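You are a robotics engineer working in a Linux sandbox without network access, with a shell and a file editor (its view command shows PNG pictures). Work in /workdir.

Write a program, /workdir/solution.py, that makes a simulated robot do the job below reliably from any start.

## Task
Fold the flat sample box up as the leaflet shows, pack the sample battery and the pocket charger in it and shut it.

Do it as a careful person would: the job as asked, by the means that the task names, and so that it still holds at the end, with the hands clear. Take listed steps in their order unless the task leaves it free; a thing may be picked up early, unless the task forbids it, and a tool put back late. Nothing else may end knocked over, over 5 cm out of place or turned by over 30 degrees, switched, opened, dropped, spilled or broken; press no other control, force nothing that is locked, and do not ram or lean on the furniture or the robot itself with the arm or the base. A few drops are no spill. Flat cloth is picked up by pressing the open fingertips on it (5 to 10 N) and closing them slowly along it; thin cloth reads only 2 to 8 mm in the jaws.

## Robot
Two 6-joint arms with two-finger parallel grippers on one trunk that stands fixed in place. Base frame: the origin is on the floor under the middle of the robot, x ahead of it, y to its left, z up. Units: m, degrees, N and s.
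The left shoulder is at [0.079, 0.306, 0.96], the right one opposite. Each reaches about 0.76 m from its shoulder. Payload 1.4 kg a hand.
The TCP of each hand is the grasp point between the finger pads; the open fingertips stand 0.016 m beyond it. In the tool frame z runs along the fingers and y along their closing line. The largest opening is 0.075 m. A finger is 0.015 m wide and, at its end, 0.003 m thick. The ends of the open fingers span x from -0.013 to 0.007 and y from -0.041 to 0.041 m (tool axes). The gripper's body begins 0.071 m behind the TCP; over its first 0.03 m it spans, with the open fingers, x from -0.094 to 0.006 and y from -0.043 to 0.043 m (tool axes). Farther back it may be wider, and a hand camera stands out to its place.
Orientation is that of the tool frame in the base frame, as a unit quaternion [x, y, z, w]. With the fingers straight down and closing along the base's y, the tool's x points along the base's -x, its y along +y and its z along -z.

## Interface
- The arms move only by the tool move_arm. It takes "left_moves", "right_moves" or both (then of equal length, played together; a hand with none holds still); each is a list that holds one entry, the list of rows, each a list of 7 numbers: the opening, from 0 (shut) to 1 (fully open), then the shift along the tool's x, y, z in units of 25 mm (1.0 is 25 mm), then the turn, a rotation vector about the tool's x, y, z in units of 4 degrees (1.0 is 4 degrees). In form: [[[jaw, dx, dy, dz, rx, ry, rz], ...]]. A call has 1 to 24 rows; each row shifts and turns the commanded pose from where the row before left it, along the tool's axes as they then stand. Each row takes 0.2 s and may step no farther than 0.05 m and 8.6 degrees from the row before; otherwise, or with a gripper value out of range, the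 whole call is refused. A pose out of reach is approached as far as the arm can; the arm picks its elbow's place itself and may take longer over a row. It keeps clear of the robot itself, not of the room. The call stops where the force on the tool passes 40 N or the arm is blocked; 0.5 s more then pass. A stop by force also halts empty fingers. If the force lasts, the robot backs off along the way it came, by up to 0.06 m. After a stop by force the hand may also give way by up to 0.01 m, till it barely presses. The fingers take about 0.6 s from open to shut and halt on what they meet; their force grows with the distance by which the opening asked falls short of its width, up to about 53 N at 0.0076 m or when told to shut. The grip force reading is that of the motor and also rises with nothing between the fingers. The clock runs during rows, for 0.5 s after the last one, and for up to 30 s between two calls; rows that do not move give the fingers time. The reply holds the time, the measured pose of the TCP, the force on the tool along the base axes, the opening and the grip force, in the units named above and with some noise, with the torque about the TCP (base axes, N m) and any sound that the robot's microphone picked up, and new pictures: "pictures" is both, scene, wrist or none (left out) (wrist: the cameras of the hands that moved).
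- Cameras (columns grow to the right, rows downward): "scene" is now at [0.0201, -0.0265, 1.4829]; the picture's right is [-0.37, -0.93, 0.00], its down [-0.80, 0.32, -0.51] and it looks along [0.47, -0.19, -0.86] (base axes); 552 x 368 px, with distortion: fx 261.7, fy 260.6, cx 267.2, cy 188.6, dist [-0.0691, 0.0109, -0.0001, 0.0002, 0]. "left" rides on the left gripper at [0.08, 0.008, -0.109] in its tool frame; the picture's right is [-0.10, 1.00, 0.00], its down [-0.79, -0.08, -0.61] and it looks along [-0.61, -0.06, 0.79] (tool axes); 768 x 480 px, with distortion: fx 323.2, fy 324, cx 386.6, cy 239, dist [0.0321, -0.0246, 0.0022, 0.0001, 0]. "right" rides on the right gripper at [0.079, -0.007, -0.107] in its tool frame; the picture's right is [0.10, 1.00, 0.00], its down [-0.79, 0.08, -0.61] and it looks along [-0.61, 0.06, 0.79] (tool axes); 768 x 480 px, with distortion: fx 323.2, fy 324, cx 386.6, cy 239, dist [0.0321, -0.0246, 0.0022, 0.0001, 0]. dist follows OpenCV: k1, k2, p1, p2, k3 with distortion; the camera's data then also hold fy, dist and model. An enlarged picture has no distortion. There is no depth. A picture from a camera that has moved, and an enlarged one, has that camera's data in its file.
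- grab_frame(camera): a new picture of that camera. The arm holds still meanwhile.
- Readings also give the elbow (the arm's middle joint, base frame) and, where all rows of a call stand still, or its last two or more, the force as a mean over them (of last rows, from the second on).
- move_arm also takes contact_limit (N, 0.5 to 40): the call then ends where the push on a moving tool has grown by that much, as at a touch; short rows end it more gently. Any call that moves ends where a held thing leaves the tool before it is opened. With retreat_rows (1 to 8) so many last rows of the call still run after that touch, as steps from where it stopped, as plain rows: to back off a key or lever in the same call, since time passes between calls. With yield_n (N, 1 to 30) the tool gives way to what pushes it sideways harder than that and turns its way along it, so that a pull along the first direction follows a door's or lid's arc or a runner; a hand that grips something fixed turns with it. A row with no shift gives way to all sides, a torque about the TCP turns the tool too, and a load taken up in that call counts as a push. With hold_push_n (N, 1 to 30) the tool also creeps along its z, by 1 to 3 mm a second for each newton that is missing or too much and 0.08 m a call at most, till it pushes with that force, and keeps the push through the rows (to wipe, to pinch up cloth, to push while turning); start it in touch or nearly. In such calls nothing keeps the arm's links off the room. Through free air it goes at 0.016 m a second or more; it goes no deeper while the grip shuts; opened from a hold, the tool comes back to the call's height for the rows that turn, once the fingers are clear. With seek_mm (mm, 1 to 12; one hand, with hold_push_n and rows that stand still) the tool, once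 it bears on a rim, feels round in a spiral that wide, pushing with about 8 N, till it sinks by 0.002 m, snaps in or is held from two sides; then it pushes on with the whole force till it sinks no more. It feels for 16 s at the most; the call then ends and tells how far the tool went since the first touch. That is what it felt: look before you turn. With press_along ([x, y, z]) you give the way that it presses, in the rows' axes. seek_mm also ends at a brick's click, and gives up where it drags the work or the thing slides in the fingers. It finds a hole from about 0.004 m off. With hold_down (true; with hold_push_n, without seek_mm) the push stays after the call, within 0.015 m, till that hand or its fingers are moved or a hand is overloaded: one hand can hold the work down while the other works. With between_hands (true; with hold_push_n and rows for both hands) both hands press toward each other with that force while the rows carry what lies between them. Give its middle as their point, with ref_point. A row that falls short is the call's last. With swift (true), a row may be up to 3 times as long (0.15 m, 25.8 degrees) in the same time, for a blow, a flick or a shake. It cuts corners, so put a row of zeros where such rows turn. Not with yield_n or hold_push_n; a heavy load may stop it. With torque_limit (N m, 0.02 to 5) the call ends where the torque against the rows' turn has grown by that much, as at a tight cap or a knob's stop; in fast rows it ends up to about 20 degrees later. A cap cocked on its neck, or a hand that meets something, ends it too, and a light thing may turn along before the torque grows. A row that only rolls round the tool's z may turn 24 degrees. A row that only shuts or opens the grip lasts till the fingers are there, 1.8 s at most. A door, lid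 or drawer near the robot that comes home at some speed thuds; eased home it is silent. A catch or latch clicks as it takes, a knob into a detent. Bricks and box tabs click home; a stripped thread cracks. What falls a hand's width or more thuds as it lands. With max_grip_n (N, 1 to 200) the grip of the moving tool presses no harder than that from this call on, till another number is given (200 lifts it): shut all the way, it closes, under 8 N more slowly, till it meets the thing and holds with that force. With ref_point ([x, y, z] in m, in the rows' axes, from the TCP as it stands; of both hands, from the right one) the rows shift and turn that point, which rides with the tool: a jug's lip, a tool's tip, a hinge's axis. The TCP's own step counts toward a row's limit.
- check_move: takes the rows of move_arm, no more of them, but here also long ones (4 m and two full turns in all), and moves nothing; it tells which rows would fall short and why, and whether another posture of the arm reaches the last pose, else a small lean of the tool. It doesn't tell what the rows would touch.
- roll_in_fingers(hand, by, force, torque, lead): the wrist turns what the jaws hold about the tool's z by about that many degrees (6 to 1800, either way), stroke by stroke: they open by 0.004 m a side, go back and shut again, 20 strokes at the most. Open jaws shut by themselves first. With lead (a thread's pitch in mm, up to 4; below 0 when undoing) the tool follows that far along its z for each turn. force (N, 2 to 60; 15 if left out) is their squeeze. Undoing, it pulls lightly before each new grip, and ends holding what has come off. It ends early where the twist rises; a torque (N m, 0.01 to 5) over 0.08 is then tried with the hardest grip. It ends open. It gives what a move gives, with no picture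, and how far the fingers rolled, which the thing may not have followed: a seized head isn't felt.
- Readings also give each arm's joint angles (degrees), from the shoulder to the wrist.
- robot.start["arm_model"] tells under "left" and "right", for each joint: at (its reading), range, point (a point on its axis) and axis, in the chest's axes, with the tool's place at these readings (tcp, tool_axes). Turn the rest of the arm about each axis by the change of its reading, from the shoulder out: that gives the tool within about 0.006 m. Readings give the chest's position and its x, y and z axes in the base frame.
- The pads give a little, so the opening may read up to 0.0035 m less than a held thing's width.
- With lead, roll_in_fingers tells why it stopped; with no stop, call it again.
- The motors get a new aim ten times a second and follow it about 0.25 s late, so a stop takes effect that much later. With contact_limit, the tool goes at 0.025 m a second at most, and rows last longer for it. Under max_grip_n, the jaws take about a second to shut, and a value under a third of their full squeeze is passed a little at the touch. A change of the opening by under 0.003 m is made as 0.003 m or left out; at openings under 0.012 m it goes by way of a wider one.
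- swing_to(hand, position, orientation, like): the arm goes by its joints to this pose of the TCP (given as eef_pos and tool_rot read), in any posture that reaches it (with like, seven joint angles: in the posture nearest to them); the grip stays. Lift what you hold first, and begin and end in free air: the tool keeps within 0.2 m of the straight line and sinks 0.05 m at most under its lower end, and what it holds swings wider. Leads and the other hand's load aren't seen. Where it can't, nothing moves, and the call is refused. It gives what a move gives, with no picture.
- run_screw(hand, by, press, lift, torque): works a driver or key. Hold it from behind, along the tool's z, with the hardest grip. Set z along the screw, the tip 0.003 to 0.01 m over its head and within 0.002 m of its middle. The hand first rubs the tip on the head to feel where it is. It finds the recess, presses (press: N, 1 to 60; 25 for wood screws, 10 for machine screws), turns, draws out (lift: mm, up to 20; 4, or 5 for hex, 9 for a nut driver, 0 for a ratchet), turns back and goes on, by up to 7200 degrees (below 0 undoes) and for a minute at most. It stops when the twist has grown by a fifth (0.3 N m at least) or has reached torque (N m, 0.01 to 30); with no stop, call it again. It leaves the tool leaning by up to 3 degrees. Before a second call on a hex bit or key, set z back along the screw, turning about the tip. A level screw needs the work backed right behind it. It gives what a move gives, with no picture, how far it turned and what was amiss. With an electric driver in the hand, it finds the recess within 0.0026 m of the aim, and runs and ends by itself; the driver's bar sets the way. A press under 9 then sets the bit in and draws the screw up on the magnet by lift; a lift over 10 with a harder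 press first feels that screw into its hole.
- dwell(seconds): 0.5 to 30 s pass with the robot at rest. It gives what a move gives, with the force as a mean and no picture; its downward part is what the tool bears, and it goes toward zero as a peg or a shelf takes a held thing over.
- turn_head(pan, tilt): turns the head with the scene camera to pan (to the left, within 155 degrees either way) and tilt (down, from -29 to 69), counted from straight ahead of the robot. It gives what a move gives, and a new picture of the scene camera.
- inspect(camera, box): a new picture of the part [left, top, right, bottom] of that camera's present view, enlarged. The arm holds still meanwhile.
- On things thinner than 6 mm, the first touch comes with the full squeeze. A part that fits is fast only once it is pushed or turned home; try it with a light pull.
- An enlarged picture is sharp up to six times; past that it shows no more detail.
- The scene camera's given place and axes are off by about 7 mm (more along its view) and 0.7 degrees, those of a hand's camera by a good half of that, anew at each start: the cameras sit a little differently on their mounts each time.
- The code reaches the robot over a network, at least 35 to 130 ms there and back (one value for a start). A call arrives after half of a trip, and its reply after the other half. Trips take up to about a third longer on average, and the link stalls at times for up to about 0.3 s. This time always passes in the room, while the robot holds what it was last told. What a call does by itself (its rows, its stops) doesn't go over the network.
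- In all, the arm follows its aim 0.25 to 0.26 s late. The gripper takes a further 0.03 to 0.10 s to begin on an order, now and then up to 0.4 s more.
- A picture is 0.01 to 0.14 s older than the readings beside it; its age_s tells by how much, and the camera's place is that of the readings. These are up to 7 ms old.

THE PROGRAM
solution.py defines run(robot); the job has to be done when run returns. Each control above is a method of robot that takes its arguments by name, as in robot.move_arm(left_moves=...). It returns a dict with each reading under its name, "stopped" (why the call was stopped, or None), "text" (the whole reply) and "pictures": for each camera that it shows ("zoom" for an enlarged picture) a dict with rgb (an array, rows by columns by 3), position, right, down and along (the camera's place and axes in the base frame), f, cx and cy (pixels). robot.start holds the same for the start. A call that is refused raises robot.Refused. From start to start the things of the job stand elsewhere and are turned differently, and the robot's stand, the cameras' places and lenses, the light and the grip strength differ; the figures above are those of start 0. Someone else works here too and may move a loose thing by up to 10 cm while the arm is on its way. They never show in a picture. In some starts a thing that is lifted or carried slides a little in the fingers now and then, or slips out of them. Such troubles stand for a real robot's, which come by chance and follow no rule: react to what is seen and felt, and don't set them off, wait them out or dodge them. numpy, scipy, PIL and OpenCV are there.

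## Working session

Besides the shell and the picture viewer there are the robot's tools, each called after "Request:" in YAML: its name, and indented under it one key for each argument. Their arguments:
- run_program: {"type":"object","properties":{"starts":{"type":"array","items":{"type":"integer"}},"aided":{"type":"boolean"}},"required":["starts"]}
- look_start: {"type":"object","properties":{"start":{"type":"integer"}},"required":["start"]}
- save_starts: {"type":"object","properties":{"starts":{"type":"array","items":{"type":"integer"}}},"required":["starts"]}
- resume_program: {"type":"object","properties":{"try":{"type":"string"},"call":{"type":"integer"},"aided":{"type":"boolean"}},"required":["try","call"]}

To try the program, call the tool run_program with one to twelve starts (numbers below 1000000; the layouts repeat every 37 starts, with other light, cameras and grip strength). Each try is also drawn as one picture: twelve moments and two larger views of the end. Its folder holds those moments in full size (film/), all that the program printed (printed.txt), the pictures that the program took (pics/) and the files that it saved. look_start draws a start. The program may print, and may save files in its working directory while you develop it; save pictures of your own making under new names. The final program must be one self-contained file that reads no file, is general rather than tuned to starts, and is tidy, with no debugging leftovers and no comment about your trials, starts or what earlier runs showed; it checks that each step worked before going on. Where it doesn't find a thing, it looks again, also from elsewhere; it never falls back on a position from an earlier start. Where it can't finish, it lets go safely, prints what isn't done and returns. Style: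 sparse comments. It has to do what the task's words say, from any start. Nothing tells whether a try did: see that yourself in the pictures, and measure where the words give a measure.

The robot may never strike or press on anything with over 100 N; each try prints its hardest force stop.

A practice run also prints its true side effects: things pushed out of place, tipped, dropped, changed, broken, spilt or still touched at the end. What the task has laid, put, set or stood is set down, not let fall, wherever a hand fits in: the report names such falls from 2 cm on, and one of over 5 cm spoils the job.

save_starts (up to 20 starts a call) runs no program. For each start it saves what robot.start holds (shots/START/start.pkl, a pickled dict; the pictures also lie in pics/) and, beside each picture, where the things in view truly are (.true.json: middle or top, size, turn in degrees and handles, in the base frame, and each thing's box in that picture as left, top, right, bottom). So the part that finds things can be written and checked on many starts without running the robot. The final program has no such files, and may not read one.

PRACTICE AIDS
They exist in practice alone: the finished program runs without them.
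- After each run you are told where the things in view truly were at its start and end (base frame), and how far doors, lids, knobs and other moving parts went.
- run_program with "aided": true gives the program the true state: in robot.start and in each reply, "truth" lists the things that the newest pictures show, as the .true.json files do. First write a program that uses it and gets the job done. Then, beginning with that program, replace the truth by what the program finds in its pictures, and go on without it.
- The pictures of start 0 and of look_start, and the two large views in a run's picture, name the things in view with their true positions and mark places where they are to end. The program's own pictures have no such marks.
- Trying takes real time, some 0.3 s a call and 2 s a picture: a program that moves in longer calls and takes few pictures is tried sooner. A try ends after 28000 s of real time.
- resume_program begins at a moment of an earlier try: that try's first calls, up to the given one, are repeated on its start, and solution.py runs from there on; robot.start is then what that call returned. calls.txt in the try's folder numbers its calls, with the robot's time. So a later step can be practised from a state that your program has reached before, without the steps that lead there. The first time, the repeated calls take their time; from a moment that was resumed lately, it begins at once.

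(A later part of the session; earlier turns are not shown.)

```bash
cd /workdir && dev/sm 086 && wc -l src/*.py && cat src/d_sight.py
```

```text
## 086_start150
   [400 940s] HITCH ('injected drop',) carry_in:1919
   [407 950s] ===== packing the battery  AGAIN (prev 390) after box 0.422 -0.092 -1 err(1,-4,0.8) TRAY BE+~82 BE-~93 bk~26 lid~18 flap=62(est 54) W+~88 W-~92 1s
   [418 963s] HITCH ('injected drop',) carry_in:1919
   [425 971s] ===== packing the battery  AGAIN (prev 407) after box 0.422 -0.092 -1 err(1,-4,0.6) TRAY BE+~82 BE-~93 bk~26 lid~18 flap=62(est 54) W+~88 W-~92 1s
   [467 1047s] HITCH ('injected drop',) carry_in:1917
   [474 1054s] ===== packing the charger  AGAIN (prev 451) after box 0.407 0.006 -14 err(1,-4,1.1) TRAY BE+~82 BE-~93 bk~26 lid=18 flap=61(est 54) W+~88 W-=90 1s
   [484 1072s] HITCH ('injected drop',) carry_in:1919
   [491 1080s] ===== packing the charger  AGAIN (prev 474) after box 0.407 0.006 -14 err(1,-4,1.1) TRAY BE+~82 BE-~93 bk~26 lid=18 flap=61(est 54) W+~88 W-=90 1s
   last: [556 1243s] see box 0.403 -0.045 0 err(2,-4,0.2) TRAY BE+~82 BE-~93 bk~87 lid~93 flap~75 W+~88 W-~92 11s | moves 13
## 086_start152
   [235 504s] HITCH ('injected abort',) lift:1333 < lift_front:1446 < act:2046 < attempt:2023
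   [246 520s] ===== the front wall  AGAIN (prev 226) after box 0.406 -0.055 1 err(0,7,-0.6) S+~79 S-~80 FE+~92 FE-=90 top=-0 5s
   [338 753s] HITCH ('injected abort',) move_box:1772 < arrange:1840 < act:2045
   [345 763s] ===== the near back ear  AGAIN (prev 332) after box 0.397 -0.010 10 err(0,7,-0.8) TRAY BE+~92 1s
   [488 1163s] HITCH ('injected drop',) carry_in:1919
   [495 1173s] ===== packing the battery  AGAIN (prev 468) after box 0.423 -0.070 -47 err(0,7,-0.7) TRAY BE+~92 BE-~85 bk~25 lid~16 flap~62 W+~88 W-~89 1s
   [506 1188s] HITCH ('injected drop',) carry_in:1919
   [513 1197s] ===== packing the battery  AGAIN (prev 495) after box 0.423 -0.070 -47 err(0,7,-0.7) TRAY BE+~92 BE-~85 bk~25 lid~16 flap~62 W+~88 W-~89 1s
   [555 1262s] ===== packing the charger  AGAIN (prev 541) after box 0.404 -0.055 0 err(-1,8,-0.9) TRAY BE+~92 BE-~85 bk~25 lid=15 flap=63 W+~88 W-=90 1s
   [563 1275s] HITCH ('injected drop',) travel:442 < carry_in:1918
   [570 1284s] ===== packing the charger  AGAIN (prev 555) after box 0.404 -0.055 0 err(-1,8,-0.8) TRAY BE+~92 BE-~85 bk~25 lid=15 flap=63 W+~88 W-=90 1s
   [588 1326s] HITCH ('injected drop',) carry_in:1919
   [595 1335s] ===== packing the charger  AGAIN (prev 570) after box 0.402 -0.055 12 err(-1,8,0.1) TRAY BE+~92 BE-~85 bk~25 lid=14 flap=63 W+=90 W-=90 1s
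   [621 1351s] HITCH ('the charger is not to be seen',) find:1093 < arrange:1826 < act:2045 < attempt:2023
   [625 1354s] ===== packing the charger  AGAIN (prev 595) after box 0.402 -0.055 12 err(-1,8,0.1) TRAY BE+~92 BE-~85 bk~25 lid=14 flap=63 W+=90 W-=90 3s
   [651 1370s] HITCH ('the charger is not to be seen',) find:1093 < arrange:1826 < act:2045 < attempt:2023
   [655 1374s] ===== packing the charger  AGAIN (prev 625) after box 0.402 -0.055 12 err(-1,8,0.1) TRAY BE+~92 BE-~85 bk~25 lid=14 flap=63 W+=90 W-=90 1s
   [681 1390s] HITCH ('the charger is not to be seen',) find:1093 < arrange:1826 < act:2045 < attempt:2023
   last: [685 1393s] see box 0.402 -0.055 12 err(-1,8,0.1) TRAY BE+~92 BE-~85 bk~25 lid=14 flap=63 W+=90 W-=90 2s | moves 16
## 086_start153
   [403 963s] HITCH ('injected drop',) carry_in:1919
   [410 972s] ===== packing the battery  AGAIN (prev 383) after box 0.416 -0.058 0 err(-8,9,-0.6) TRAY BE+~92 BE-~93 bk~27 lid=14 flap=61(est 56) W+~89 W-=90 1s
   [421 990s] HITCH ('injected drop',) travel:442 < carry_in:1918
   [428 999s] ===== packing the battery  AGAIN (prev 410) after box 0.422 -0.071 8 err(-8,11,-0.5) TRAY BE+~92 BE-~93 bk~27 lid=15 flap=61(est 56) W+~89 W-=90 2s
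   [465 1067s] HITCH ('injected drop',) carry_in:1919
   [472 1076s] agreement 0.86
   [472 1076s] ===== packing the charger  AGAIN (prev 456) after box 0.415 -0.057 -5 err(-8,10,0.0) TRAY BE+~92 BE-~93 bk~27 lid=14 flap=61(est 56) W+~89 W-=90 1s
   [482 1091s] HITCH ('injected drop',) carry_in:1919
   [489 1100s] agreement 0.86
   [489 1100s] ===== packing the charger  AGAIN (prev 472) after box 0.415 -0.057 -5 err(-8,10,0.0) TRAY BE+~92 BE-~93 bk~27 lid=14 flap=61(est 56) W+~89 W-=90 1s
   last: [556 1254s] see box 0.413 -0.060 -1 err(-9,12,-0.7) TRAY BE+~92 BE-~93 bk~90 lid~91 flap~64 W+~89 W-~90 6s | moves 10
## 086_start155
   [404 979s] HITCH ('injected drop',) carry_in:1919
   [411 989s] ===== packing the battery  AGAIN (prev 384) after box 0.433 -0.040 -12 err(7,-8,0.1) TRAY BE+~92 BE-~92 bk~25 lid~17 flap=62(est 53) W+~92 W-=89 1s
   [422 1004s] HITCH ('injected drop',) carry_in:1919
   [429 1014s] ===== packing the battery  AGAIN (prev 411) after box 0.433 -0.040 -12 err(8,-8,0.1) TRAY BE+~92 BE-~92 bk~25 lid~17 flap=62(est 53) W+~92 W-=89 1s
   [475 1098s] STOPPED stopped in row 2 (right hand): the held thing left the tool; the commanded pose is now the measured one | t: 1098.2 left_eef_pos: [0.2585, 0.5104, 0.9
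   [475 1098s] HITCH ('stopped in row 2 (right hand): the held thing left the tool; the commanded pose is now the measured one',) go:354 < carry_in:1917
   [476 1099s] STOPPED stopped in row 1 (right hand): the held thing left the tool; the commanded pose is now the measured one | t: 1098.7 left_eef_pos: [0.2586, 0.5104, 0.9
   [476 1099s] HITCH ('stopped in row 1 (right hand): the held thing left the tool; the commanded pose is now the measured one',) go:354 < let_go:483 < attempt:2027
   [482 1106s] ===== packing the charger  AGAIN (prev 456) after box 0.395 -0.039 0 err(6,-6,0.4) TRAY BE+~92 BE-~92 bk~25 lid=16 flap=62(est 53) W+~92 W-=89 1s
   [502 1149s] HITCH ('injected drop',) carry_in:1919
   [509 1159s] ===== packing the charger  AGAIN (prev 482) after box 0.395 -0.042 -5 err(8,-6,0.8) TRAY BE+~92 BE-~92 bk~25 lid=16 flap=62(est 53) W+~92 W-=89 1s
   [525 1193s] HITCH ('injected drop',) carry_in:1917
   [532 1201s] ===== packing the charger  AGAIN (prev 509) after box 0.394 -0.039 8 err(8,-4,-0.3) TRAY BE+~92 BE-~92 bk~25 lid=16 flap=62(est 53) W+=90 W-=89 1s
   last: [588 1333s] see box 0.395 -0.045 0 err(8,-3,-0.8) TRAY BE+~92 BE-~92 bk~91 lid~90 flap~64 W+~92 W-~90 8s | moves 14
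## 086_start157
   [441 1061s] HITCH ('injected drop',) travel:442 < carry_in:1918
   [448 1069s] ===== packing the battery  AGAIN (prev 432) after box 0.463 -0.040 8 err(-0,-12,-1.2) TRAY BE+~90 BE-~93 bk~32 lid~11 flap=63 W+~90 W-=90 1s
   [458 1082s] HITCH ('injected drop',) travel:442 < carry_in:1918
   [465 1090s] ===== packing the battery  AGAIN (prev 448) after box 0.463 -0.040 8 err(-0,-12,-1.2) TRAY BE+~90 BE-~93 bk~32 lid~11 flap=63 W+~90 W-=90 1s
   [507 1179s] STOPPED stopped in row 2 (right hand): the held thing left the tool; the commanded pose is now the measured one | t: 1179.3 left_eef_pos: [0.2806, 0.4905, 0.9
   [507 1179s] HITCH ('stopped in row 2 (right hand): the held thing left the tool; the commanded pose is now the measured one',) go:354 < carry_in:1917
   [514 1188s] ===== packing the charger  AGAIN (prev 492) after box 0.430 -0.006 -24 err(0,-11,-0.2) TRAY BE+~90 BE-~93 bk~32 lid~11 flap=62 W+~90 W-=90 1s
   [524 1214s] HITCH ('injected drop',) carry_in:1919
   [532 1226s] ===== packing the charger  AGAIN (prev 514) after box 0.430 -0.006 -24 err(0,-11,-0.1) TRAY BE+~90 BE-~93 bk~32 lid~11 flap=62 W+~90 W-=90 1s
   [550 1264s] HITCH ('injected drop',) carry_in:1919
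   [557 1272s] ===== packing the charger  AGAIN (prev 532) after box 0.430 0.005 -35 err(0,-12,-0.8) TRAY BE+~90 BE-~93 bk~32 lid~11 flap~61 W+~90 W-=90 1s
   last: [614 1419s] see box 0.401 -0.034 1 err(-1,-10,-1.0) TRAY BE+~90 BE-~93 bk~88 lid~93 flap~75 W+~90 W-~89 4s | moves 14
## 086_start159
   [452 1094s] HITCH ('injected drop',) carry_in:1919
   [459 1102s] ===== packing the battery  AGAIN (prev 430) after box 0.435 -0.029 -82 err(0,7,-0.3) TRAY BE+~93 BE-~86 bk~27 lid~12 flap~63 W+~91 W-~89 1s
   [470 1116s] HITCH ('injected drop',) carry_in:1919
   [477 1125s] ===== packing the battery  AGAIN (prev 459) after box 0.435 -0.029 -82 err(0,7,-0.3) TRAY BE+~93 BE-~86 bk~27 lid~12 flap~63 W+~91 W-~89 1s
   [531 1214s] ===== packing the charger  AGAIN (prev 517) after box 0.423 -0.034 -94 err(-0,7,-0.4) TRAY BE+~93 BE-~86 bk~27 lid~12 flap~63 W+~91 W-~89 1s
   [540 1231s] HITCH ('injected drop',) carry_in:1919
   [547 1240s] agreement 0.88
   [547 1240s] ===== packing the charger  AGAIN (prev 531) after box 0.423 -0.034 -94 err(0,7,-0.4) TRAY BE+~93 BE-~86 bk~27 lid~12 flap~63 W+~91 W-~89 1s
   [568 1278s] HITCH ('injected drop',) carry_in:1919
   [575 1287s] agreement 0.86
   [575 1287s] ===== packing the charger  AGAIN (prev 547) after box 0.429 -0.055 0 err(-0,10,0.0) TRAY BE+~93 BE-~86 bk~27 lid=14 flap=62 W+~91 W-=90 1s
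   last: [630 1418s] see box 0.462 -0.051 -1 err(1,8,-0.1) TRAY BE+~93 BE-~86 bk~90 lid~90 flap~66 W+~91 W-~89 7s | moves 14
## 086_start161
   [141 251s] HITCH ('injected abort',) leave:1277 < move_box:1775 < arrange:1840
   [148 261s] ===== the far front ear  AGAIN (prev 120) after box 0.419 -0.057 -20 err(-3,6,0.1) S+~68 S-~79 2s
   [167 319s] HITCH ('injected abort',) land:1273 < move_box:1771 < arrange:1840
   [174 329s] ===== the near front ear  AGAIN (prev 162) after box 0.420 -0.062 -22 err(-4,6,-0.6) S+~73 S-~78 FE+=89(est 94) FE-=-1(est 3) 1s
   [233 464s] HITCH ('injected abort',) track:373 < roll_front:1511 < act:2046 < attempt:2023
   [244 483s] ===== the inner wall  AGAIN (prev 220) after box 0.400 -0.055 6 err(-3,7,-0.1) S+~74 S-~78 FE+~92 FE-=90 fr=50 top=18 in=5(est 9) 4s
   [336 702s] HITCH ('injected abort',) lift:1334 < lift_lid:1539 < act:2046 < attempt:2023
   [444 996s] HITCH ('injected drop',) carry_in:1919
   [451 1005s] ===== packing the battery  AGAIN (prev 424) after box 0.417 -0.057 -47 err(-3,8,-0.3) TRAY BE+~84 BE-~86 bk~26 lid~10 flap~67 W+~89 W-~93 1s
   [456 1010s] HITCH ('the battery has moved',) carry_in:1904 < pack:1940
   [463 1018s] ===== packing the battery  AGAIN (prev 451) after box 0.417 -0.057 -47 err(-3,8,0.1) TRAY BE+~84 BE-~86 bk~26 lid~10 flap~67 W+~89 W-~93 1s
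   [482 1050s] HITCH ('the box has moved',) approach:1129 < move_box:1770 < arrange:1840 < act:2045 < attempt:2023
   [489 1061s] ===== packing the battery  AGAIN (prev 463) after box 0.442 -0.102 -22 err(-3,10,-0.2) TRAY BE+~84 BE-~86 bk~26 lid~10 flap~67 W+~89 W-~93 1s
   [498 1073s] HITCH ('injected drop',) travel:442 < carry_in:1918
   [505 1080s] ===== packing the battery  AGAIN (prev 489) after box 0.442 -0.102 -22 err(-3,10,-0.2) TRAY BE+~84 BE-~86 bk~26 lid~10 flap~67 W+~89 W-~93 1s
   [541 1138s] HITCH ('injected drop',) travel:442 < carry_in:1918
   [548 1146s] ===== packing the charger  AGAIN (prev 533) after box 0.404 -0.058 -8 err(-4,12,0.1) TRAY BE+~84 BE-~86 bk~26 lid=15(est 10) flap=63 W+~89 W-=90 1s
   [561 1159s] HITCH ('injected drop',) carry_in:1917
   [569 1168s] ===== packing the charger  AGAIN (prev 548) after box 0.404 -0.058 -8 err(-4,12,0.1) TRAY BE+~84 BE-~86 bk~26 lid=15(est 10) flap=63 W+~89 W-=90 2s
   last: [633 1327s] see box 0.406 -0.057 -1 err(-3,9,-0.3) TRAY BE+~84 BE-~86 bk~87 lid~93 flap~76 W+~89 W-~93 8s | moves 15
## 086_start162
   [135 240s] HITCH ('injected abort',) lift_side:1360 < act:2046 < attempt:2023
   [470 1130s] HITCH ('injected drop',) carry_in:1919
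   [477 1138s] ===== packing the battery  AGAIN (prev 450) after box 0.433 -0.038 -63 err(1,-10,0.5) TRAY BE+~92 BE-~92 bk~18 lid~27 flap~52 W+~89 W-~90 1s
   [488 1153s] HITCH ('injected drop',) carry_in:1919
   [495 1163s] ===== packing the battery  AGAIN (prev 477) after box 0.433 -0.038 -63 err(2,-9,0.5) TRAY BE+~92 BE-~92 bk~18 lid~27 flap~52 W+~89 W-~90 1s
   [502 1165s] find battery [ 0.435  0.019 23.75 ] err(19,5,72) z0.768 tilt90
   [538 1204s] HITCH ('the battery is not to be seen',) find:1093 < arrange:1826 < act:2045 < attempt:2023
   [542 1207s] ===== packing the battery  AGAIN (prev 495) after box 0.401 -0.039 -1 err(1,-8,0.4) TRAY BE+~92 BE-~92 bk~18 lid=17(est 27) flap=61(est 52) W+~89 W-=90 2s
   [568 1222s] HITCH ('the battery is not to be seen',) find:1093 < arrange:1826 < act:2045 < attempt:2023
   [572 1225s] ===== packing the battery  AGAIN (prev 542) after box 0.401 -0.039 -1 err(1,-8,0.4) TRAY BE+~92 BE-~92 bk~18 lid=17(est 27) flap=61(est 52) W+~89 W-=90 1s
   [598 1240s] HITCH ('the battery is not to be seen',) find:1093 < arrange:1826 < act:2045 < attempt:2023
   [602 1243s] ===== packing the battery  AGAIN (prev 572) after box 0.401 -0.039 -1 err(1,-8,0.4) TRAY BE+~92 BE-~92 bk~18 lid=17(est 27) flap=61(est 52) W+~89 W-=90 2s
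   [628 1258s] HITCH ('the battery is not to be seen',) find:1093 < arrange:1826 < act:2045 < attempt:2023
   last: [632 1261s] see box 0.401 -0.039 -1 err(1,-8,0.4) TRAY BE+~92 BE-~92 bk~18 lid=17(est 27) flap=61(est 52) W+~89 W-=90 2s | moves 13
## 086_start165
   [54 90s] HITCH ('injected abort',) arrive:364 < draw:1708 < move_box:1784
   [65 107s] ===== the calibration  AGAIN (prev 28) after box 0.406 -0.079 -16 err(10,6,-0.6)  1s
   [265 590s] HITCH ('injected abort',) roll_front:1518 < act:2046 < attempt:2023
   [417 1025s] HITCH ('injected abort',) crease:1403 < fold_flap:1597 < act:2046 < attempt:2023
   [443 1064s] ===== packing the battery  AGAIN (prev 428) after box 0.441 -0.054 5 err(10,6,-0.4) TRAY BE+~90 BE-~92 bk~24 lid=19 flap=63 W+~89 W-=90 0s
   [463 1105s] HITCH ('injected drop',) travel:442 < carry_in:1918
   [470 1114s] ===== packing the battery  AGAIN (prev 443) after box 0.422 -0.055 -67 err(11,7,-0.5) TRAY BE+~90 BE-~92 bk~24 lid~17 flap~65 W+~89 W-~90 1s
   [479 1134s] HITCH ('injected abort',) leave:1277 < move_box:1775 < arrange:1840
   [486 1145s] ===== packing the battery  AGAIN (prev 470) after box 0.409 -0.056 -77 err(11,7,-0.2) TRAY BE+~90 BE-~92 bk~24 lid~17 flap~65 W+~89 W-~90 2s
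   [496 1160s] HITCH ('injected drop',) carry_in:1919
   [503 1168s] ===== packing the battery  AGAIN (prev 486) after box 0.409 -0.056 -77 err(11,7,-0.2) TRAY BE+~90 BE-~92 bk~24 lid~17 flap~65 W+~89 W-~90 1s
   [544 1247s] ===== packing the charger  AGAIN (prev 530) after box 0.419 -0.055 -67 err(11,8,0.1) TRAY BE+~90 BE-~92 bk~24 lid~17 flap~65 W+~89 W-~90 1s
   [553 1264s] HITCH ('injected drop',) carry_in:1919
   [560 1274s] ===== packing the charger  AGAIN (prev 544) after box 0.419 -0.055 -67 err(11,8,0.1) TRAY BE+~90 BE-~92 bk~24 lid~17 flap~65 W+~89 W-~90 1s
   [587 1333s] HITCH ('injected drop',) travel:442 < carry_in:1918
   [594 1342s] ===== packing the charger  AGAIN (prev 560) after box 0.383 -0.054 5 err(10,11,0.4) TRAY BE+~90 BE-~92 bk~24 lid=18 flap=63 W+~89 W-=90 1s
   last: [650 1478s] see box 0.410 -0.049 10 err(10,6,0.0) TRAY BE+~90 BE-~92 bk~88 lid~92 flap~75 W+~89 W-~90 5s | moves 16
## 086_start166
   [109 190s] HITCH ('injected abort',) leave:1277 < set_side:1388 < act:2046 < attempt:2023
   [161 285s] HITCH ('injected abort',) lift_side:1360 < act:2046 < attempt:2023
   [227 459s] HITCH ('injected abort',) lift:1334 < lift_front:1446 < act:2046 < attempt:2023
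   [238 476s] ===== the front wall  AGAIN (prev 213) after box 0.399 -0.070 18 err(-14,-2,-0.4) S+~79 S-=78 FE+~93 FE-=90 top=0 4s
< truncated lines 144-228 >
...elf.position + shift, turn @ self.axes
        return picture

    def project(self, points):
        local = (points - self.position) @ self.axes
        x, y = np.moveaxis(local[..., :2] / np.maximum(local[..., 2:], 1e-3), -1, 0)
        k1, k2, p1, p2, _ = self.dist
        r = np.minimum(x * x + y * y, 3)
        k = 1 + k1 * r + k2 * r * r
        return self.centre + self.f * np.stack([x * k + 2 * p1 * x * y + p2 * (r + 2 * x * x),
                                                y * k + 2 * p2 * x * y + p1 * (r + 2 * y * y)], -1)

    def ray(self, pixel):
        distorted = ((pixel - self.centre) / self.f)[None, None]
        return self.axes @ np.r_[cv2.undistortPoints(distorted, np.eye(3), self.dist)[0, 0], 1]

    def align(self, box, reaches):
        """Moves the camera till the flat blank's outline fits; also gives the fit's information."""
        rgb = self.rgb.astype(np.float32)
        white = white_of(rgb[::3, ::3].reshape(-1, 3))
        warmth = cv2.GaussianBlur(rgb[..., 0] / white[0] - rgb[..., 2] / white[2], (0, 0), 0.7)
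        light = (rgb / white).mean(2)
        rim, outward = box.put('floor', OUTLINE[0] + CARD * Z), OUTLINE[1] @ box.B.T
        picture = self
        for reach in reaches:
            pixels = picture.project(rim)
            inside = ((pixels > 4) & (pixels < self.size - 5)).all(1)
            if inside.sum() < 40:
                return None
            points, normals, pixels = rim[inside], outward[inside], pixels[inside]
            along = picture.project(points + 0.001 * cross(Z, normals)) - pixels
            across = along[:, ::-1] * [1, -1] / np.linalg.norm(along, axis=1)[:, None]
            out = picture.project(points + 0.001 * normals) - pixels
            across *= np.sign((across * out).sum(1))[:, None]
            scan = np.arange(-reach - 2, reach + 2.01, 0.5)
            profile = sample(warmth, pixels[:, None] + across[:, None] * scan[:, None])
            drop, scan = profile[:, :-4] - profile[:, 4:], scan[2:-2]
            peak = np.argmax(drop * (1 - 0.3 * np.abs(scan) / reach), 1).clip(1, len(scan) - 2)
            a, b, c = (drop[np.arange(len(peak)), peak + k] for k in (-1, 0, 1))
            found = scan[peak] + 0.25 * np.clip((a - c) / np.minimum(a - 2 * b + c, -1e-6), -2, 2)
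            good = (b > 0.08) & (sample(light, pixels + across * (found + 7)[:, None]) > 0.45)
            trust = good * np.where(((points - picture.position) * normals).sum(1) < 0, 0.3, 1)
            J = np.stack([((picture.moved(d[:3], expm(d[3:])).project(points) - pixels) * across)
                          .sum(1) / 1e-4 for d in np.eye(6) * 1e-4], 1)
            change, damping = np.zeros(6), np.diag([1, 1, 1, .04, .04, .04]) * (40 * reach) ** 2
            for _ in range(6):
                miss = found - J @ change
                weight = trust / (1 + (4 * miss / reach) ** 2) ** 2
                information = J.T @ (J * weight[:, None])
                change = np.linalg.solve(information + damping, J.T @ (weight * found))
            picture = picture.moved(change[:3], expm(change[3:]))
        fitting = (good & (np.abs(miss) < 1.5)).sum()
        return (picture, information) if fitting > max(60, 0.7 * good.sum()) else None

    def mount_error(self, arm):
        """How far the open fingertips show from where the camera's given place puts them."""
        light = cv2.GaussianBlur(self.rgb.max(2).astype(np.float32), (0, 0), 0.6)
        span, rays = arm.width + 0.003, []
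        for sy in (-1, 1):
            u, v = self.project(arm.p + arm.R @ (APEX + sy * span / 2 * Y)).astype(int)
            window = cv2.resize(light[v - 40:v + 50, u - 40:u + 40], None, fx=4, fy=4,
                                interpolation=cv2.INTER_CUBIC)
            dark, bright = np.percentile(window[-40:], 12), np.percentile(window[:120], 40)
            labels = cv2.connectedComponents(np.uint8(window < (dark + bright) / 2))[1]
            if bright < dark + 40 or not labels[-1].any():
                return None
            y, x = np.nonzero(labels == np.bincount(labels[-1])[1:].argmax() + 1)
            top = y < y.min() + 14
            if y.min() < 10 or not 100 < top.sum() < 450:
                return None
            ray = self.ray((vec(x[top].mean(), y[top].mean()) + 0.5) / 4 + (u - 40.5, v - 40.5))
            rays.append(ray @ arm.R / np.linalg.norm((ray @ arm.R)[::2]))
        apex = np.mean(rays, 0) * span / (rays[1][1] - rays[0][1])
        return (self.position - arm.p) @ arm.R + apex - APEX


def sample(image, pixels):
    return map_coordinates(image, [pixels[..., 1], pixels[..., 0]], order=1, mode='nearest')


def warmth_of(rgb):
    return (rgb[..., 0] - rgb[..., 2]) / (rgb[..., 0] + rgb[..., 2] + 0.1)


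def white_of(colours):
    """The colour of the table or a label: pale, and cooler than the card."""
    pallor = colours.min(1)
    pale = colours[pallor >= 0.6 * np.percentile(pallor, 98)]
    warmth = warmth_of(pale)
    return np.maximum(np.percentile(pale[warmth < np.percentile(warmth, 10) + 0.08], 60, 0), 1)


def disc(radius):
    return cv2.getStructuringElement(cv2.MORPH_ELLIPSE, (2 * int(radius) + 1,) * 2)


def crowding(pixels, tx, ty, length, span=9):
    """How many edges fall together at each point; they have to share its evidence."""
    pairs = cKDTree(pixels).query_pairs(span, output_type='ndarray')
    i, j = np.r_[pairs, pairs[:, ::-1]].T
    dx, dy = (pixels[j] - pixels[i]).T
    along, across = np.abs(dx * tx[i] + dy * ty[i]), dx * ty[i] - dy * tx[i]
    shares = length[j] * (1 - along / span) * np.exp(-(across / 3) ** 2)
    return np.maximum((length + np.bincount(i, shares, len(pixels))) / span, 1)


class TopView:
    """A picture redrawn as it falls on the table, in colours relative to the table's."""

    def __init__(self, picture, low, high, scale):
        self.eye, self.low, self.scale = picture.position, np.array(low), scale
        x, y = np.meshgrid(*(np.arange(a, b, scale) for a, b in zip(low, high)))
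        self.grid = np.dstack([x, y])
        pixels = np.float32(picture.project(np.dstack([x, y, np.full_like(x, TABLE)])))
        rgb = np.float32(cv2.remap(picture.rgb, pixels, None, cv2.INTER_LINEAR))
        self.clear = cv2.remap(picture.clear, pixels, None, cv2.INTER_NEAREST) > 0
        rgb /= white_of(rgb[self.clear]) if self.clear.any() else 1
        self.warmth = warmth_of(rgb)
        self.light, self.blue = rgb.mean(2), self.warmth < -0.13
        self.card = self.evidence(np.clip((self.warmth - 0.115) / 0.05, -1, 1))
        self.card[self.grown(np.uint8(self.blue), 0.003) > 0] = 0
        smooth = cv2.GaussianBlur(np.log(self.light + 0.1), (0, 0), 0.9)
        gx, gy = (cv2.Sobel(smooth, cv2.CV_32F, *d) * self.clear / 8 for d in ((1, 0), (0, 1)))
        self.slopes = [cv2.GaussianBlur(g, (0, 0), 1.2) for g in (gx * gx, gx * gy, gy * gy)]

    def evidence(self, votes):
        return np.float32(np.where(self.clear, votes, 0))

    def grown(self, mask, margin):
        return cv2.dilate(mask, disc(margin / self.scale))

    def pixels(self, points):
        rays = points - self.eye
        reach = (TABLE - self.eye[2]) / np.minimum(rays[:, 2:], -0.01)
        return (self.eye[:2] + rays[:, :2] * reach - self.low) / self.scale

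    def silhouette(self, solids, shape=None, shift=0):
        mask = np.zeros(shape or self.light.shape, np.uint8)
        for solid in solids:
            corners = np.int32((self.pixels(solid) + shift) * 16)
            cv2.fillConvexPoly(mask, cv2.convexHull(corners), 1, shift=4)
        return mask

    def covered(self, things, margin):
        solids = [solid for thing in things for solid in thing.solids()]
        return self.grown(self.silhouette(solids), margin) > 0

    def cover(self, thing, evidence):
        """The area of the thing's outline that looks like it, less what does not, in mm2."""
        mask = self.silhouette(thing.solids())
        return cv2.mean(evidence, mask)[0] * cv2.countNonZero(mask) * (1e3 * self.scale) ** 2

    def agreement(self, thing, evidence):
        """From 1 down: how well the outline is filled, and how free the band round it is."""
        mask = self.silhouette(thing.solids())
        band = self.grown(mask, 0.012) > self.grown(mask, 0.003)
        inside, outside = evidence[mask > 0], evidence[band]
        return min(inside.sum() / (np.abs(inside).sum() + 0.02 * inside.size + 1),
                   -outside.sum() / (np.abs(outside).sum() + 1) + 0.2)

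    def locate(self, thing, evidence, yaws, radius):
        """The thing at its best place in the whole view."""
        half, found = int(radius / self.scale), []
        shift = half - (thing.place[:2] - self.low) / self.scale
        for yaw in yaws:
            turned = thing.moved(vec(*thing.place[:2], yaw))
            mask = self.silhouette(turned.solids(), (2 * half + 1,) * 2, shift)
            kernel = np.float32(2 * mask) - self.grown(mask, 0.016)
            fit = cv2.filter2D(evidence, -1, kernel, borderType=cv2.BORDER_CONSTANT)
            _, score, _, (u, v) = cv2.minMaxLoc(fit)
            found.append((score, *self.grid[v, u], yaw))
        return thing.moved(vec(*max(found)[1:]))

    def settle(self, thing, evidence):
        steps = np.diag([3 * self.scale, 3 * self.scale, 3])
        place = climb(lambda x: self.cover(thing.moved(x), evidence), thing.place, steps)[0]
        return thing.moved(place)

    def match(self, box):
        points, steps = box.visible_edges(self.eye)
        pixels = self.pixels(points)
        along = self.pixels(points + steps) - pixels
        length = np.linalg.norm(along, axis=1) + 1e-6
        (tx, ty), (xx, xy, yy) = along.T / length, (sample(g, pixels) for g in self.slopes)
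        energy = np.maximum(ty * ty * xx - 2 * tx * ty * xy + tx * tx * yy, 0)
        weight = length * (xx + yy > 0) / crowding(pixels, tx, ty, length)
        edges = (energy / (energy + 0.02 ** 2) - 0.35) @ weight * 1e3 * self.scale
        sunk = max(0, TABLE - points[:, 2].min())
        return self.cover(box, self.card) + 5 * edges - 2e5 * sunk

    def fit(self, box, loose, group):
        """Refines the place and the loose creases, after trying all angles for the group."""
        for _ in range(2 if group else 0):
            scan = np.arange(0, 110, (4, 10, 15)[len(group) - 1])
            tried = [box.bent(group, *a) for a in itertools.product(scan, repeat=len(group))]
            tried = sorted(tried, key=lambda b: -self.cover(b, self.card))[:60]
            tried = sorted(tried, key=lambda b: -self.match(b))[:2 * len(group) - 1] + [box]
            standing = len(group) == 1 and box[group[0]] > 76  # edge-on, its lean hardly shows
            box = max((self.refine(b, group, 2) for b in tried),
                      key=lambda b: self.match(b) - 12 * standing * min(box.bend_to(b), 15))
            box = self.refine(box, sorted(loose), 4)
        return box if group else self.refine(box, sorted(loose), 4)

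    def refine(self, box, names, rounds):
        def shaped(x):
            return box.moved(x[:3]).bent(names, *x[3:])

        def score(x):
            return self.match(shaped(x)) - 8 * box.bend_to(shaped(x))

        start = np.r_[box.place, [box[name] for name in names]]
        steps = list(np.diag([0.003, 0.003, 1.5] + [6] * len(names)))
        steps += [steps[3 + k] - steps[3 + names.index(PANELS[name].parent)]
                  for k, name in enumerate(names)
                  if PANELS[name].parent in names and name in FRONT + BACK]
        return shaped(climb(score, start, np.array(steps), rounds)[0])

    def casing(self, item):
        dark = (self.light < 0.5) & (self.warmth < 0.15) & ~self.blue
        return (self.blue if item.blue else dark) & self.clear

    def enclosed(self, casing):
        """A casing's colour, filled in with the label that it surrounds."""
        mask = np.uint8(casing)
        for contour in cv2.findContours(mask, cv2.RETR_LIST, cv2.CHAIN_APPROX_SIMPLE)[0]:
            hull = cv2.convexHull(contour)
            if cv2.contourArea(hull) * self.scale ** 2 < 0.008:
                cv2.fillConvexPoly(mask, hull, 1)
        return mask & (self.warmth < 0.15)

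    def looks_like(self, item, box):
        """Evidence for the item; none against it in deep shade or behind the box's walls."""
        casing = self.casing(item)
        if not item.blue:
            casing &= self.grown(self.enclosed(self.blue), 0.003) == 0
        unknown = self.silhouette(box.solids(WALLS)) | (self.light < 0.3)
        return self.evidence(np.where(self.enclosed(casing), 1, unknown - 1.0))

    def shows(self, item, evidence):
        outline = self.silhouette(item.solids()) > 0
        share = self.casing(item)[outline].sum() / ((evidence[outline] != 0).sum() + 1)
        seen = (evidence[outline] > 0).sum() * self.scale ** 2 / (item.size[0] * item.size[1])
        return self.agreement(item, evidence) > 0.6 and 0.15 < share < 0.8 and seen > 0.4


class Table:
    """The table's front edge, its free spots, and the leaflet as a wall of points."""

    def __init__(self, view, things):
        taken = view.covered(things, 0.02)
        self.edge = self.front_edge(view, view.clear & ~taken)
        x, y = view.grid[..., 0], view.grid[..., 1]
        printed = (view.slopes[0] + view.slopes[2] > 0.03 ** 2) & view.clear & ~taken
        printed = np.uint8(printed & (x > self.edge + 0.1) & (np.abs(y) < 0.42))
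        for operation in (cv2.MORPH_CLOSE, cv2.MORPH_OPEN):
            printed = cv2.morphologyEx(printed, operation, disc(0.012 / view.scale))
        rows = np.flatnonzero(printed.any(1))[::4]
        feet = view.grid[rows, printed[rows].argmax(1)]
        self.wall = np.array([(x + 0.45 * up, y, TABLE + up, 0.01) for x, y in feet if x < 0.8
                              for up in np.arange(0, 0.28, 0.025)] + [(1, 0, TABLE, 0)])
        bare = (view.light > 0.7) & (np.abs(view.warmth) < 0.07) & view.clear & (printed == 0)
        depth = cv2.distanceTransform(np.uint8((bare | taken) & (x > self.edge)), cv2.DIST_L2, 5)
        self.spots = view.grid[::3, ::3][depth[::3, ::3] * view.scale > 0.055]

    @staticmethod
    def front_edge(view, free):
        """The x of the farthest line across the view at which the light drops toward the robot."""
        light = np.where(free, np.log(view.light + 0.1), np.nan)
        drop = np.roll(light, -2, 1) - np.roll(light, 2, 1)
        xs = np.arange(0.17, 0.42, 0.002)
        x, slope, y = np.meshgrid(xs, np.linspace(-0.04, 0.04, 9), np.arange(-0.4, 0.4, 0.01),
                                  indexing='ij')
        drops = sample(drop, (np.stack([x + slope * y, y], -1) - view.low) / view.scale)
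        score = (np.nansum(drops.clip(-0.1, 0.4), 2) / (np.isfinite(drops).sum(2) + 2)).max(1)
        last = xs[score >= min(0.13, score.max())][-1]
        return xs[np.argmax(score * (xs > last - 0.02) * (xs <= last))]
```

```bash
cd /workdir && cat src/g_job.py
```

```text
def reaching(arm, point):
    """Tool orientations for pressing on that point, the most natural first."""
    x, y = point[:2] - arm.point[0, :2]
    return [tool(np.degrees(np.arctan2(y, x)) + turn, tilt, roll) for tilt in (12, 22, 30, 36, 43)
            for turn, roll in ((0, 0), (-40, 0), (40, 0), (0, 90), (0, -90))]


class Drag:
    """Closed fingertips that press on the first point of a path and draw it along."""

    def __init__(self, cell, press, choices, height=0.04):
        """Takes for each arm the first of its paths that leaves it room."""
        self.paths, self.down, self.up, obstacles = {}, -press * Z, height * Z, cell.obstacles()

        def space(ways):
            first = ways[arm][0]
            body = arm.balls(arm.solve(first.tip, first.R)[0], 0)[SOLID]
            raised = obstacles[obstacles[:, 2] > TABLE + 0.025]
            ways = {hand: [way[0].but(self.up)] + way for hand, way in ways.items()}
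            return min(leeway(cell, ways), gap(body, raised) + 0.005)

        for arm, paths in choices.items():
            options = [{**self.paths, arm: [Pose(point, R, 0, self.down) for point in path]}
                       for path in paths for R in reaching(arm, path[0])]
            self.paths = roomy(options, space)

    def hover(self):
        return {arm: path[0].but(self.up) for arm, path in self.paths.items()}

    def draw(self, cell):
        down, landings, ways = self.down, {}, {}
        for arm, path in self.paths.items():
            first = path[0].but()
            landings[arm] = [first.but(0.015 * Z), first.but(0.005 * Z), first,
                             first.but(force=down / 2), first.but(force=down)]
            moves = [(b, b.tip - a.tip) for a, b in zip(path, path[1:])]
            way = [pose.but(force=down - 0.45 * down[2] * move / (np.linalg.norm(move) + 0.001))
                   for pose, move in moves]
            ways[arm] = way + way[-1:] * 2
        cell.go(landings, step=0.012)
        cell.go(ways, step=0.012)
        cell.arrive({arm: way[-1] for arm, way in ways.items()})
        ends = {arm: Pose(*arm.real()) for arm in ways}
        cell.go({arm: [end.but(force=down), end, end, end.but(0.04 * Z)]
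                 for arm, end in ends.items()})


def between(box, place, count=7):
    return [box.moved(x) for x in np.linspace(box.place, place, count)]


def slide_item(cell, item, goal):
    def drag_from(top, height):
        return Drag(cell, 5.5, {arm: [np.linspace(top, vec(*goal, top[2]), 3)]}, height)

    if hemmed(cell, item):
        raise Hitch(f'the lid is in the way of the {item.name}')
    arm = hand_for(cell, item)
    cell.travel(drag_from(item.top(), 0.09).hover())
    seen = cell.spot(item, arm, 0.16) or item  # the box may hide it from the hand's camera
    if not item.near(seen, 0.045):
        raise Hitch(f'the {item.name} has moved')
    drag = drag_from((2 * seen.top() + item.top()) / 3, 0.04)
    cell.travel(drag.hover())
    drag.draw(cell)
    item.place = vec(*goal, item.place[2])
    cell.park()
    cell.find(item)


def hemmed(cell, item):
    """Whether the item lies so close by the raised lid that the box has to make way for it."""
    lid = cell.box.cloud(BACK + WINGS)
    close = distances(lid, item.cloud()) < 0.03
    return (lid[close, 2] > TABLE + 0.03).any() and not in_box(cell, item)


def distances(points, cloud):
    return cKDTree(cloud[:, :2]).query(points[..., :2])[0]


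def free_spot(cell, item, cloud):
    """The nearest spot with a clear way to it that is in easy reach and away from the cloud."""
    spots, things = cell.table.spots, cell.obstacles(but=item)
    ways = distances(np.linspace(item.place[:2], spots, 12), things)
    reach = np.linalg.norm(spots - (0.06, 0.3 * np.sign(item.place[1])), axis=1)
    faults = [np.minimum(ways[0], 0.09) - ways.min(0), np.abs(reach - 0.35) - 0.1,
              0.105 - distances(spots, np.r_[cloud, things])]
    cost = np.linalg.norm(spots - item.place[:2], axis=1) + (60, 5, 20) @ np.maximum(faults, 0)
    best = [spots[k] for k in cost.argsort()[:240:4] if cost[k] < cost.min() + 0.3]
    graspable = (spot for spot in best if grasp(cell, item.moved(vec(*spot, item.place[2]))))
    return next(graspable, best[0])


def upright(box):
    return box['near side'] > 70


def move_box(cell, place):
    steps = between(cell.box, place)
    if upright(cell.box):
        holds = roomy(([side_hold(cell, sx, box) for box in steps] for sx in (-1, 1)),
                      lambda holds: leeway(cell, {cell.right: [hold.pose for hold in holds]}), 0)
        cell.approach({cell.right: holds[0].hover()})
        holds[0].land(1)
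        cell.go({cell.right: [hold.pressed(1) for hold in holds + holds[-1:]]}, step=0.012, turn=4)
        cell.arrive({cell.right: holds[-1].pressed(1)})
        holds[-1].pose = Pose(*cell.right.real(), 0)
        holds[-1].leave()
    else:
        def paths(*ys):
            return [[box.at('floor', x, y, CARD) for box in steps[::2]]
                    for y in ys for x in (0, 0.05, -0.05)]

        drag = Drag(cell, 8, {cell.left: paths(0.22, 0.19, 0.15, 0.1),
                              cell.right: paths(-0.16, -0.1, -0.05)})
        cell.approach(drag.hover())
        drag.draw(cell)
    cell.box = steps[-1]
    cell.park()
    cell.see()


def work_place(cell, action, afresh=False):
    """The place for the box that leaves the action room enough, with the least upheaval."""
    home = vec(0.4, -0.048, 0)

    def try_hold(rehearsal):
        if upright(cell.box):
            rehearsal.go({cell.right: [side_hold(rehearsal, -1).pressed(1)]})

    def score(place):
        least = min(Rehearsal(cell, place, trial).least for trial in (action, try_hold))
        upheaval = np.abs(place - cell.box.place) + 2 * np.abs(place - home)
        turned = min(abs(place[2] - cell.box.place[2]), 12)
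        return min(least, 0.014) - upheaval @ (0.01, 0.01, 3e-5) + afresh * 5e-4 * turned

    starts = [home + off for off in itertools.product((-0.03, 0.03), (-0.08, 0), (-65, -20, 0, 20))]
    starts = sorted(starts + [cell.box.place], key=score)[-2:]
    found = [climb(score, start, np.diag([0.02, 0.03, 10]), 3) for start in starts]
    return max(found, key=lambda result: result[1])[0]


def try_apart(rehearsal, item):
    rehearsal.rooms.append(distances(item.cloud(), rehearsal.box.cloud()).min() - 0.035)


def arrange(cell, action, afresh):
    """Brings the box to where there is room for the action, and clears the items out of the way."""
    def rehearse(rehearsal):
        action(rehearsal)
        for item in stuck:
            try_apart(rehearsal, item)

    if cell.box['back wall'] > 60:  # the lid is in the way of the grip that moves the box
        return
    for tolerance in (0.005, 0.007, 0.01, 0.015, 1):
        loose = [item for item in cell.items if not item.packed]
        for item in loose:
            cell.find(item)
        stuck = [item for item in loose if hemmed(cell, item)]
        trial = Rehearsal(cell, cell.box.place, rehearse)
        if afresh or trial.least < 0.01 - tolerance and tolerance < 1:
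            better = Rehearsal(cell, work_place(cell, rehearse, afresh), rehearse)
            if afresh or better.least > trial.least + tolerance - 0.002:
                trial, afresh = better, False
        place = trial.box.place
        swept = np.concatenate(trial.swept + [box.cloud() for box in between(cell.box, place, 4)])
        for item in [item for item in loose if item not in stuck] * 3:
            if distances(item.cloud(), swept).min() < 0.035 and not in_box(cell, item):
                slide_item(cell, item, free_spot(cell, item, swept))
        if (place == cell.box.place).all():
            return
        move_box(cell, place)


def in_box(cell, item):
    return (np.abs(cell.box.local(item.top())[:2]) < (0.08, 0.06)).all()


def seated(cell, item):
    """Whether the item lies in the box, clear of where the wings and the flap will go."""
    corners = cell.box.local(item.cloud()[:, :3])[:, :2]
    return (np.abs(corners - (0, 0.006)) < (0.078, 0.06)).all()


def hand_for(cell, item):
    return cell.left if item.place[1] > 0 else cell.right


def grasp(cell, item, margin=0.006):
    """A grasp across the item that is in reach and clear of the rest, or None."""
    arm, inside, options = hand_for(cell, item), in_box(cell, item), []
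    other, obstacles = cell.other(arm), cell.obstacles(but=item)
    jaw = (item.size[1] + 0.012) / OPENING if inside else 1
    for azimuth in wrap(item.place[2] + vec(0, 180)):
        pose = Pose(vec(*item.place[:2], TABLE + 0.004 + 2 * CARD * inside), tool(azimuth), jaw)
        body = arm.body(arm.solve(pose.tip, pose.R)[0], jaw)
        space = room(body, other.body(other.aim, other.jaw), obstacles)
        if (space > (0.003 if inside else 0.01)
                and leeway(cell, {arm: [pose.but(0.05 * Z), pose]}) > margin):
            options.append((abs(azimuth + 30 * arm.side), pose))
    return min(options, key=lambda option: option[0])[1] if options else None


def carry_way(cell, item):
    """The room and the poses of a way low round the open lid and over a wall, to the berth."""
    def way(lead, spots):
        points = [(*spot, 0.035) for spot in spots] + [(*spot, 0.078) for spot in spots[1:]]
        points += [(item.berth, 0.004, z) for z in (0.078, 0.016, 0.0055)]
        poses = [Pose(box.at('floor', *point), R, 0) for point in points]
        inboard = min(pose.tip[0] for pose in poses[1:]) - cell.table.edge - 0.035
        return min(leeway(cell, {arm: poses}), inboard, 0.02 + 0.2 * lead), poses

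    box, arm = cell.box, hand_for(cell, item)
    R = tool(wrap(box.place[2] + 90 + 45 * arm.side, 180) - 45 * arm.side)
    if in_box(cell, item):
        return way(0, [])
    x, y, _ = box.local(item.top())
    routes = [(sx * x, [(sx * max(sx * x, 0.15), y), (sx * 0.15, 0.004)]) for sx in (1, -1)]
    routes.append((-y, [(x, min(y, -0.135)), (item.berth, -0.135)]))
    return roomy((way(*route) for route in sorted(routes)[:0:-1]), lambda option: option[0])


def try_carry(rehearsal, item):
    space, way = carry_way(rehearsal, item)
    rehearsal.go({hand_for(rehearsal, item): way})
    rehearsal.rooms.append(space)
    try_apart(rehearsal, item)


def carry_in(cell, item):
    arm, pose, way = hand_for(cell, item), grasp(cell, item, 0), carry_way(cell, item)[1]
    above = (0.07 if in_box(cell, item) else 0.035) * Z
    cell.travel({arm: pose.but(above + 0.015 * Z)})
    seen = cell.spot(item, arm, 0.16)
    if seen is None or not (pose := grasp(cell, seen, 0)) or hand_for(cell, seen) is not arm:
        raise Hitch(f'the {item.name} has moved')
    if not item.near(seen, 0.02):
        item.place = seen.place
        return carry_in(cell, item)

    def check_grip():
        if abs(arm.width - item.size[1] + 0.001) > 0.006:
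            raise Hitch(f'the {item.name} is not in the hand')

    cell.go({arm: [pose.but(above), pose.but(0.02 * Z), pose, pose]})
    cell.go({arm: [pose.but(jaw=0)] * 7}, max_grip_n=25)
    check_grip()
    item.place = None
    cell.go({arm: [pose.but(above, 0)]})
    cell.travel({arm: way[0]})
    cell.go({arm: way[:-1]}, step=0.03)
    check_grip()
    cell.go({arm: [way[-1]] + [way[-1].but(force=-2 * Z)] * 2})
    opened = way[-1].but(jaw=(item.size[1] + 0.008) / OPENING)
    cell.go({arm: [opened] * 3 + [opened.but(0.08 * Z)]}, max_grip_n=200)
    item.place = item.in_berth(cell.box).place


def nudge(cell, item):
    """Draws an item that has come to lie against a wall of the box to its berth."""
    hold = side_hold(cell, 1 if cell.box.local(item.top())[0] < 0 else -1)
    path = np.linspace(item.top(), item.in_berth(cell.box).top(), 3) + 2 * CARD * Z
    drag = Drag(cell, 5.5, {cell.left: [path]})
    cell.approach({cell.right: hold.hover(), **drag.hover()})
    hold.land(3)
    drag.draw(cell)
    hold.leave()


def pack(cell, item):
    if grasp(cell, item):
        carry_in(cell, item)
    elif in_box(cell, item):
        nudge(cell, item)
    else:
        return slide_item(cell, item, free_spot(cell, item, cell.box.cloud()))
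    cell.park()
    cell.see()
    for thing in cell.items:
        if thing.packed:
            thing.place, thing.packed = thing.in_berth(cell.box).place, False
        cell.find(thing)
        thing.packed = seated(cell, thing)


def try_tuck(rehearsal):
    """The box stays where it is shut, so it should stand wholly on the table there."""
    tuck_flap(rehearsal)
    rehearsal.rooms.append(rehearsal.box.place[0] - rehearsal.table.edge - 0.082)


Step = collections.namedtuple('Step', 'name done action trial creases')


def plan(cell):
    """The leaflet's steps in stages; a stage is over once its last step is done."""
    def step(name, done, action, creases, **arguments):
        action = functools.partial(action, **arguments)
        return Step(name, done, action, action, creases)

    def fold(name, angle, action, creases=None, **arguments):
        return step(f'the {name}', lambda: cell.box[name] > angle, action, creases or (name,),
                    **arguments)

    def wing(sx):
        name = part('wing', sx)
        return step(f'the {name}', lambda: name in cell.pressed and cell.box[name] > 80,
                    fold_wing, (name,), sx=sx)

    def calibration(count, trial):
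        return Step('the calibration', lambda: min(arm.sightings for arm in cell.arms) >= count,
                    lambda _: cell.calibrate(count), trial, ())

    def packing(item):
        def trial(rehearsal):
            if grasp(cell, item) and not in_box(cell, item):
                try_carry(rehearsal, item)

        return Step(f'packing the {item.name}', lambda: item.packed, lambda _: pack(cell, item),
                    trial, ())

    def front_lifted():
        return cell.box.at('inner wall', 0, -0.1892)[2] > TABLE + 0.06 or cell.box['wall top'] > 45

    def lid_lifted():
        return cell.box.at('flap', 0, 0.2978)[2] > TABLE + 0.016

    def tucked():
        return cell.box['back wall'] > 78 and cell.box['lid'] > 68

    def shut():
        level = cell.box['back wall'] + cell.box['lid'] > 176
        return 'lid' in cell.pressed and tucked() and level

    sides = [fold(part('side', sx), angle, action, sx=sx) for sx in (1, -1)
             for angle, action in ((42, lift_side), (72, set_side))]
    return [
        [calibration(2, None), calibration(5, sides[0].action)],
        sides,
        [*(fold(part('front ear', sx), 76, fold_ear, end=-1, sx=sx) for sx in (1, -1)),
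         step('the front wall', front_lifted, lift_front, FRONT),
         step('the inner wall', lambda: cell.clicks >= 2, roll_front, FRONT)],
        [fold(part('back ear', sx), 76, fold_ear, end=1, sx=sx) for sx in (1, -1)],
        [step('lifting the lid', lid_lifted, lift_lid, BACK[:2]),
         fold('back wall', 22, fold_back, BACK[:2])],
        [wing(1), wing(-1), fold('flap', 48, fold_flap), *map(packing, cell.items),
         Step('tucking the flap in', tucked, tuck_flap, try_tuck, BACK),
         step('shutting the lid', shut, press_lid, BACK)]]


def attempt(cell, action):
    """Runs the action and parks the arms; after a hitch it lets go first."""
    for _ in range(3):
        try:
            action()
            return cell.park()
        except (Hitch, ArithmeticError, LookupError, ValueError, cv2.error) as hitch:
            print('Hitch:', hitch)
            cell.let_go()
            action = cell.reset_commands


def work(cell):
    """Takes the first step of each stage that is not done; gives the steps that are left."""
    stages = plan(cell)
    while stages:
        tries = collections.Counter()
        while not stages[0][-1].done():
            undone = [step for step in stages[0] if not step.done()]
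            step = undone[0]
            tries[step.action] += 1
            if tries[step.action] > 6:
                return list(dict.fromkeys(step.name for step in sum(stages[1:], undone)))

            def act():
                if step.trial:
                    arrange(cell, step.trial, afresh=tries[step.action] in (3, 5))
                step.action(cell)

            attempt(cell, act)
            attempt(cell, lambda: cell.see(step.creases))
        stages.pop(0)
    return []


def run(robot):
    cell = Cell(robot)
    attempt(cell, cell.reset_commands)
    for _ in range(3):
        if cell.table is None:
            attempt(cell, cell.survey)
    undone = work(cell) if cell.table else ['all of the job']
    print(f'Not done: {", ".join(undone)}.' if undone else 'The box is folded, packed and shut.')
```

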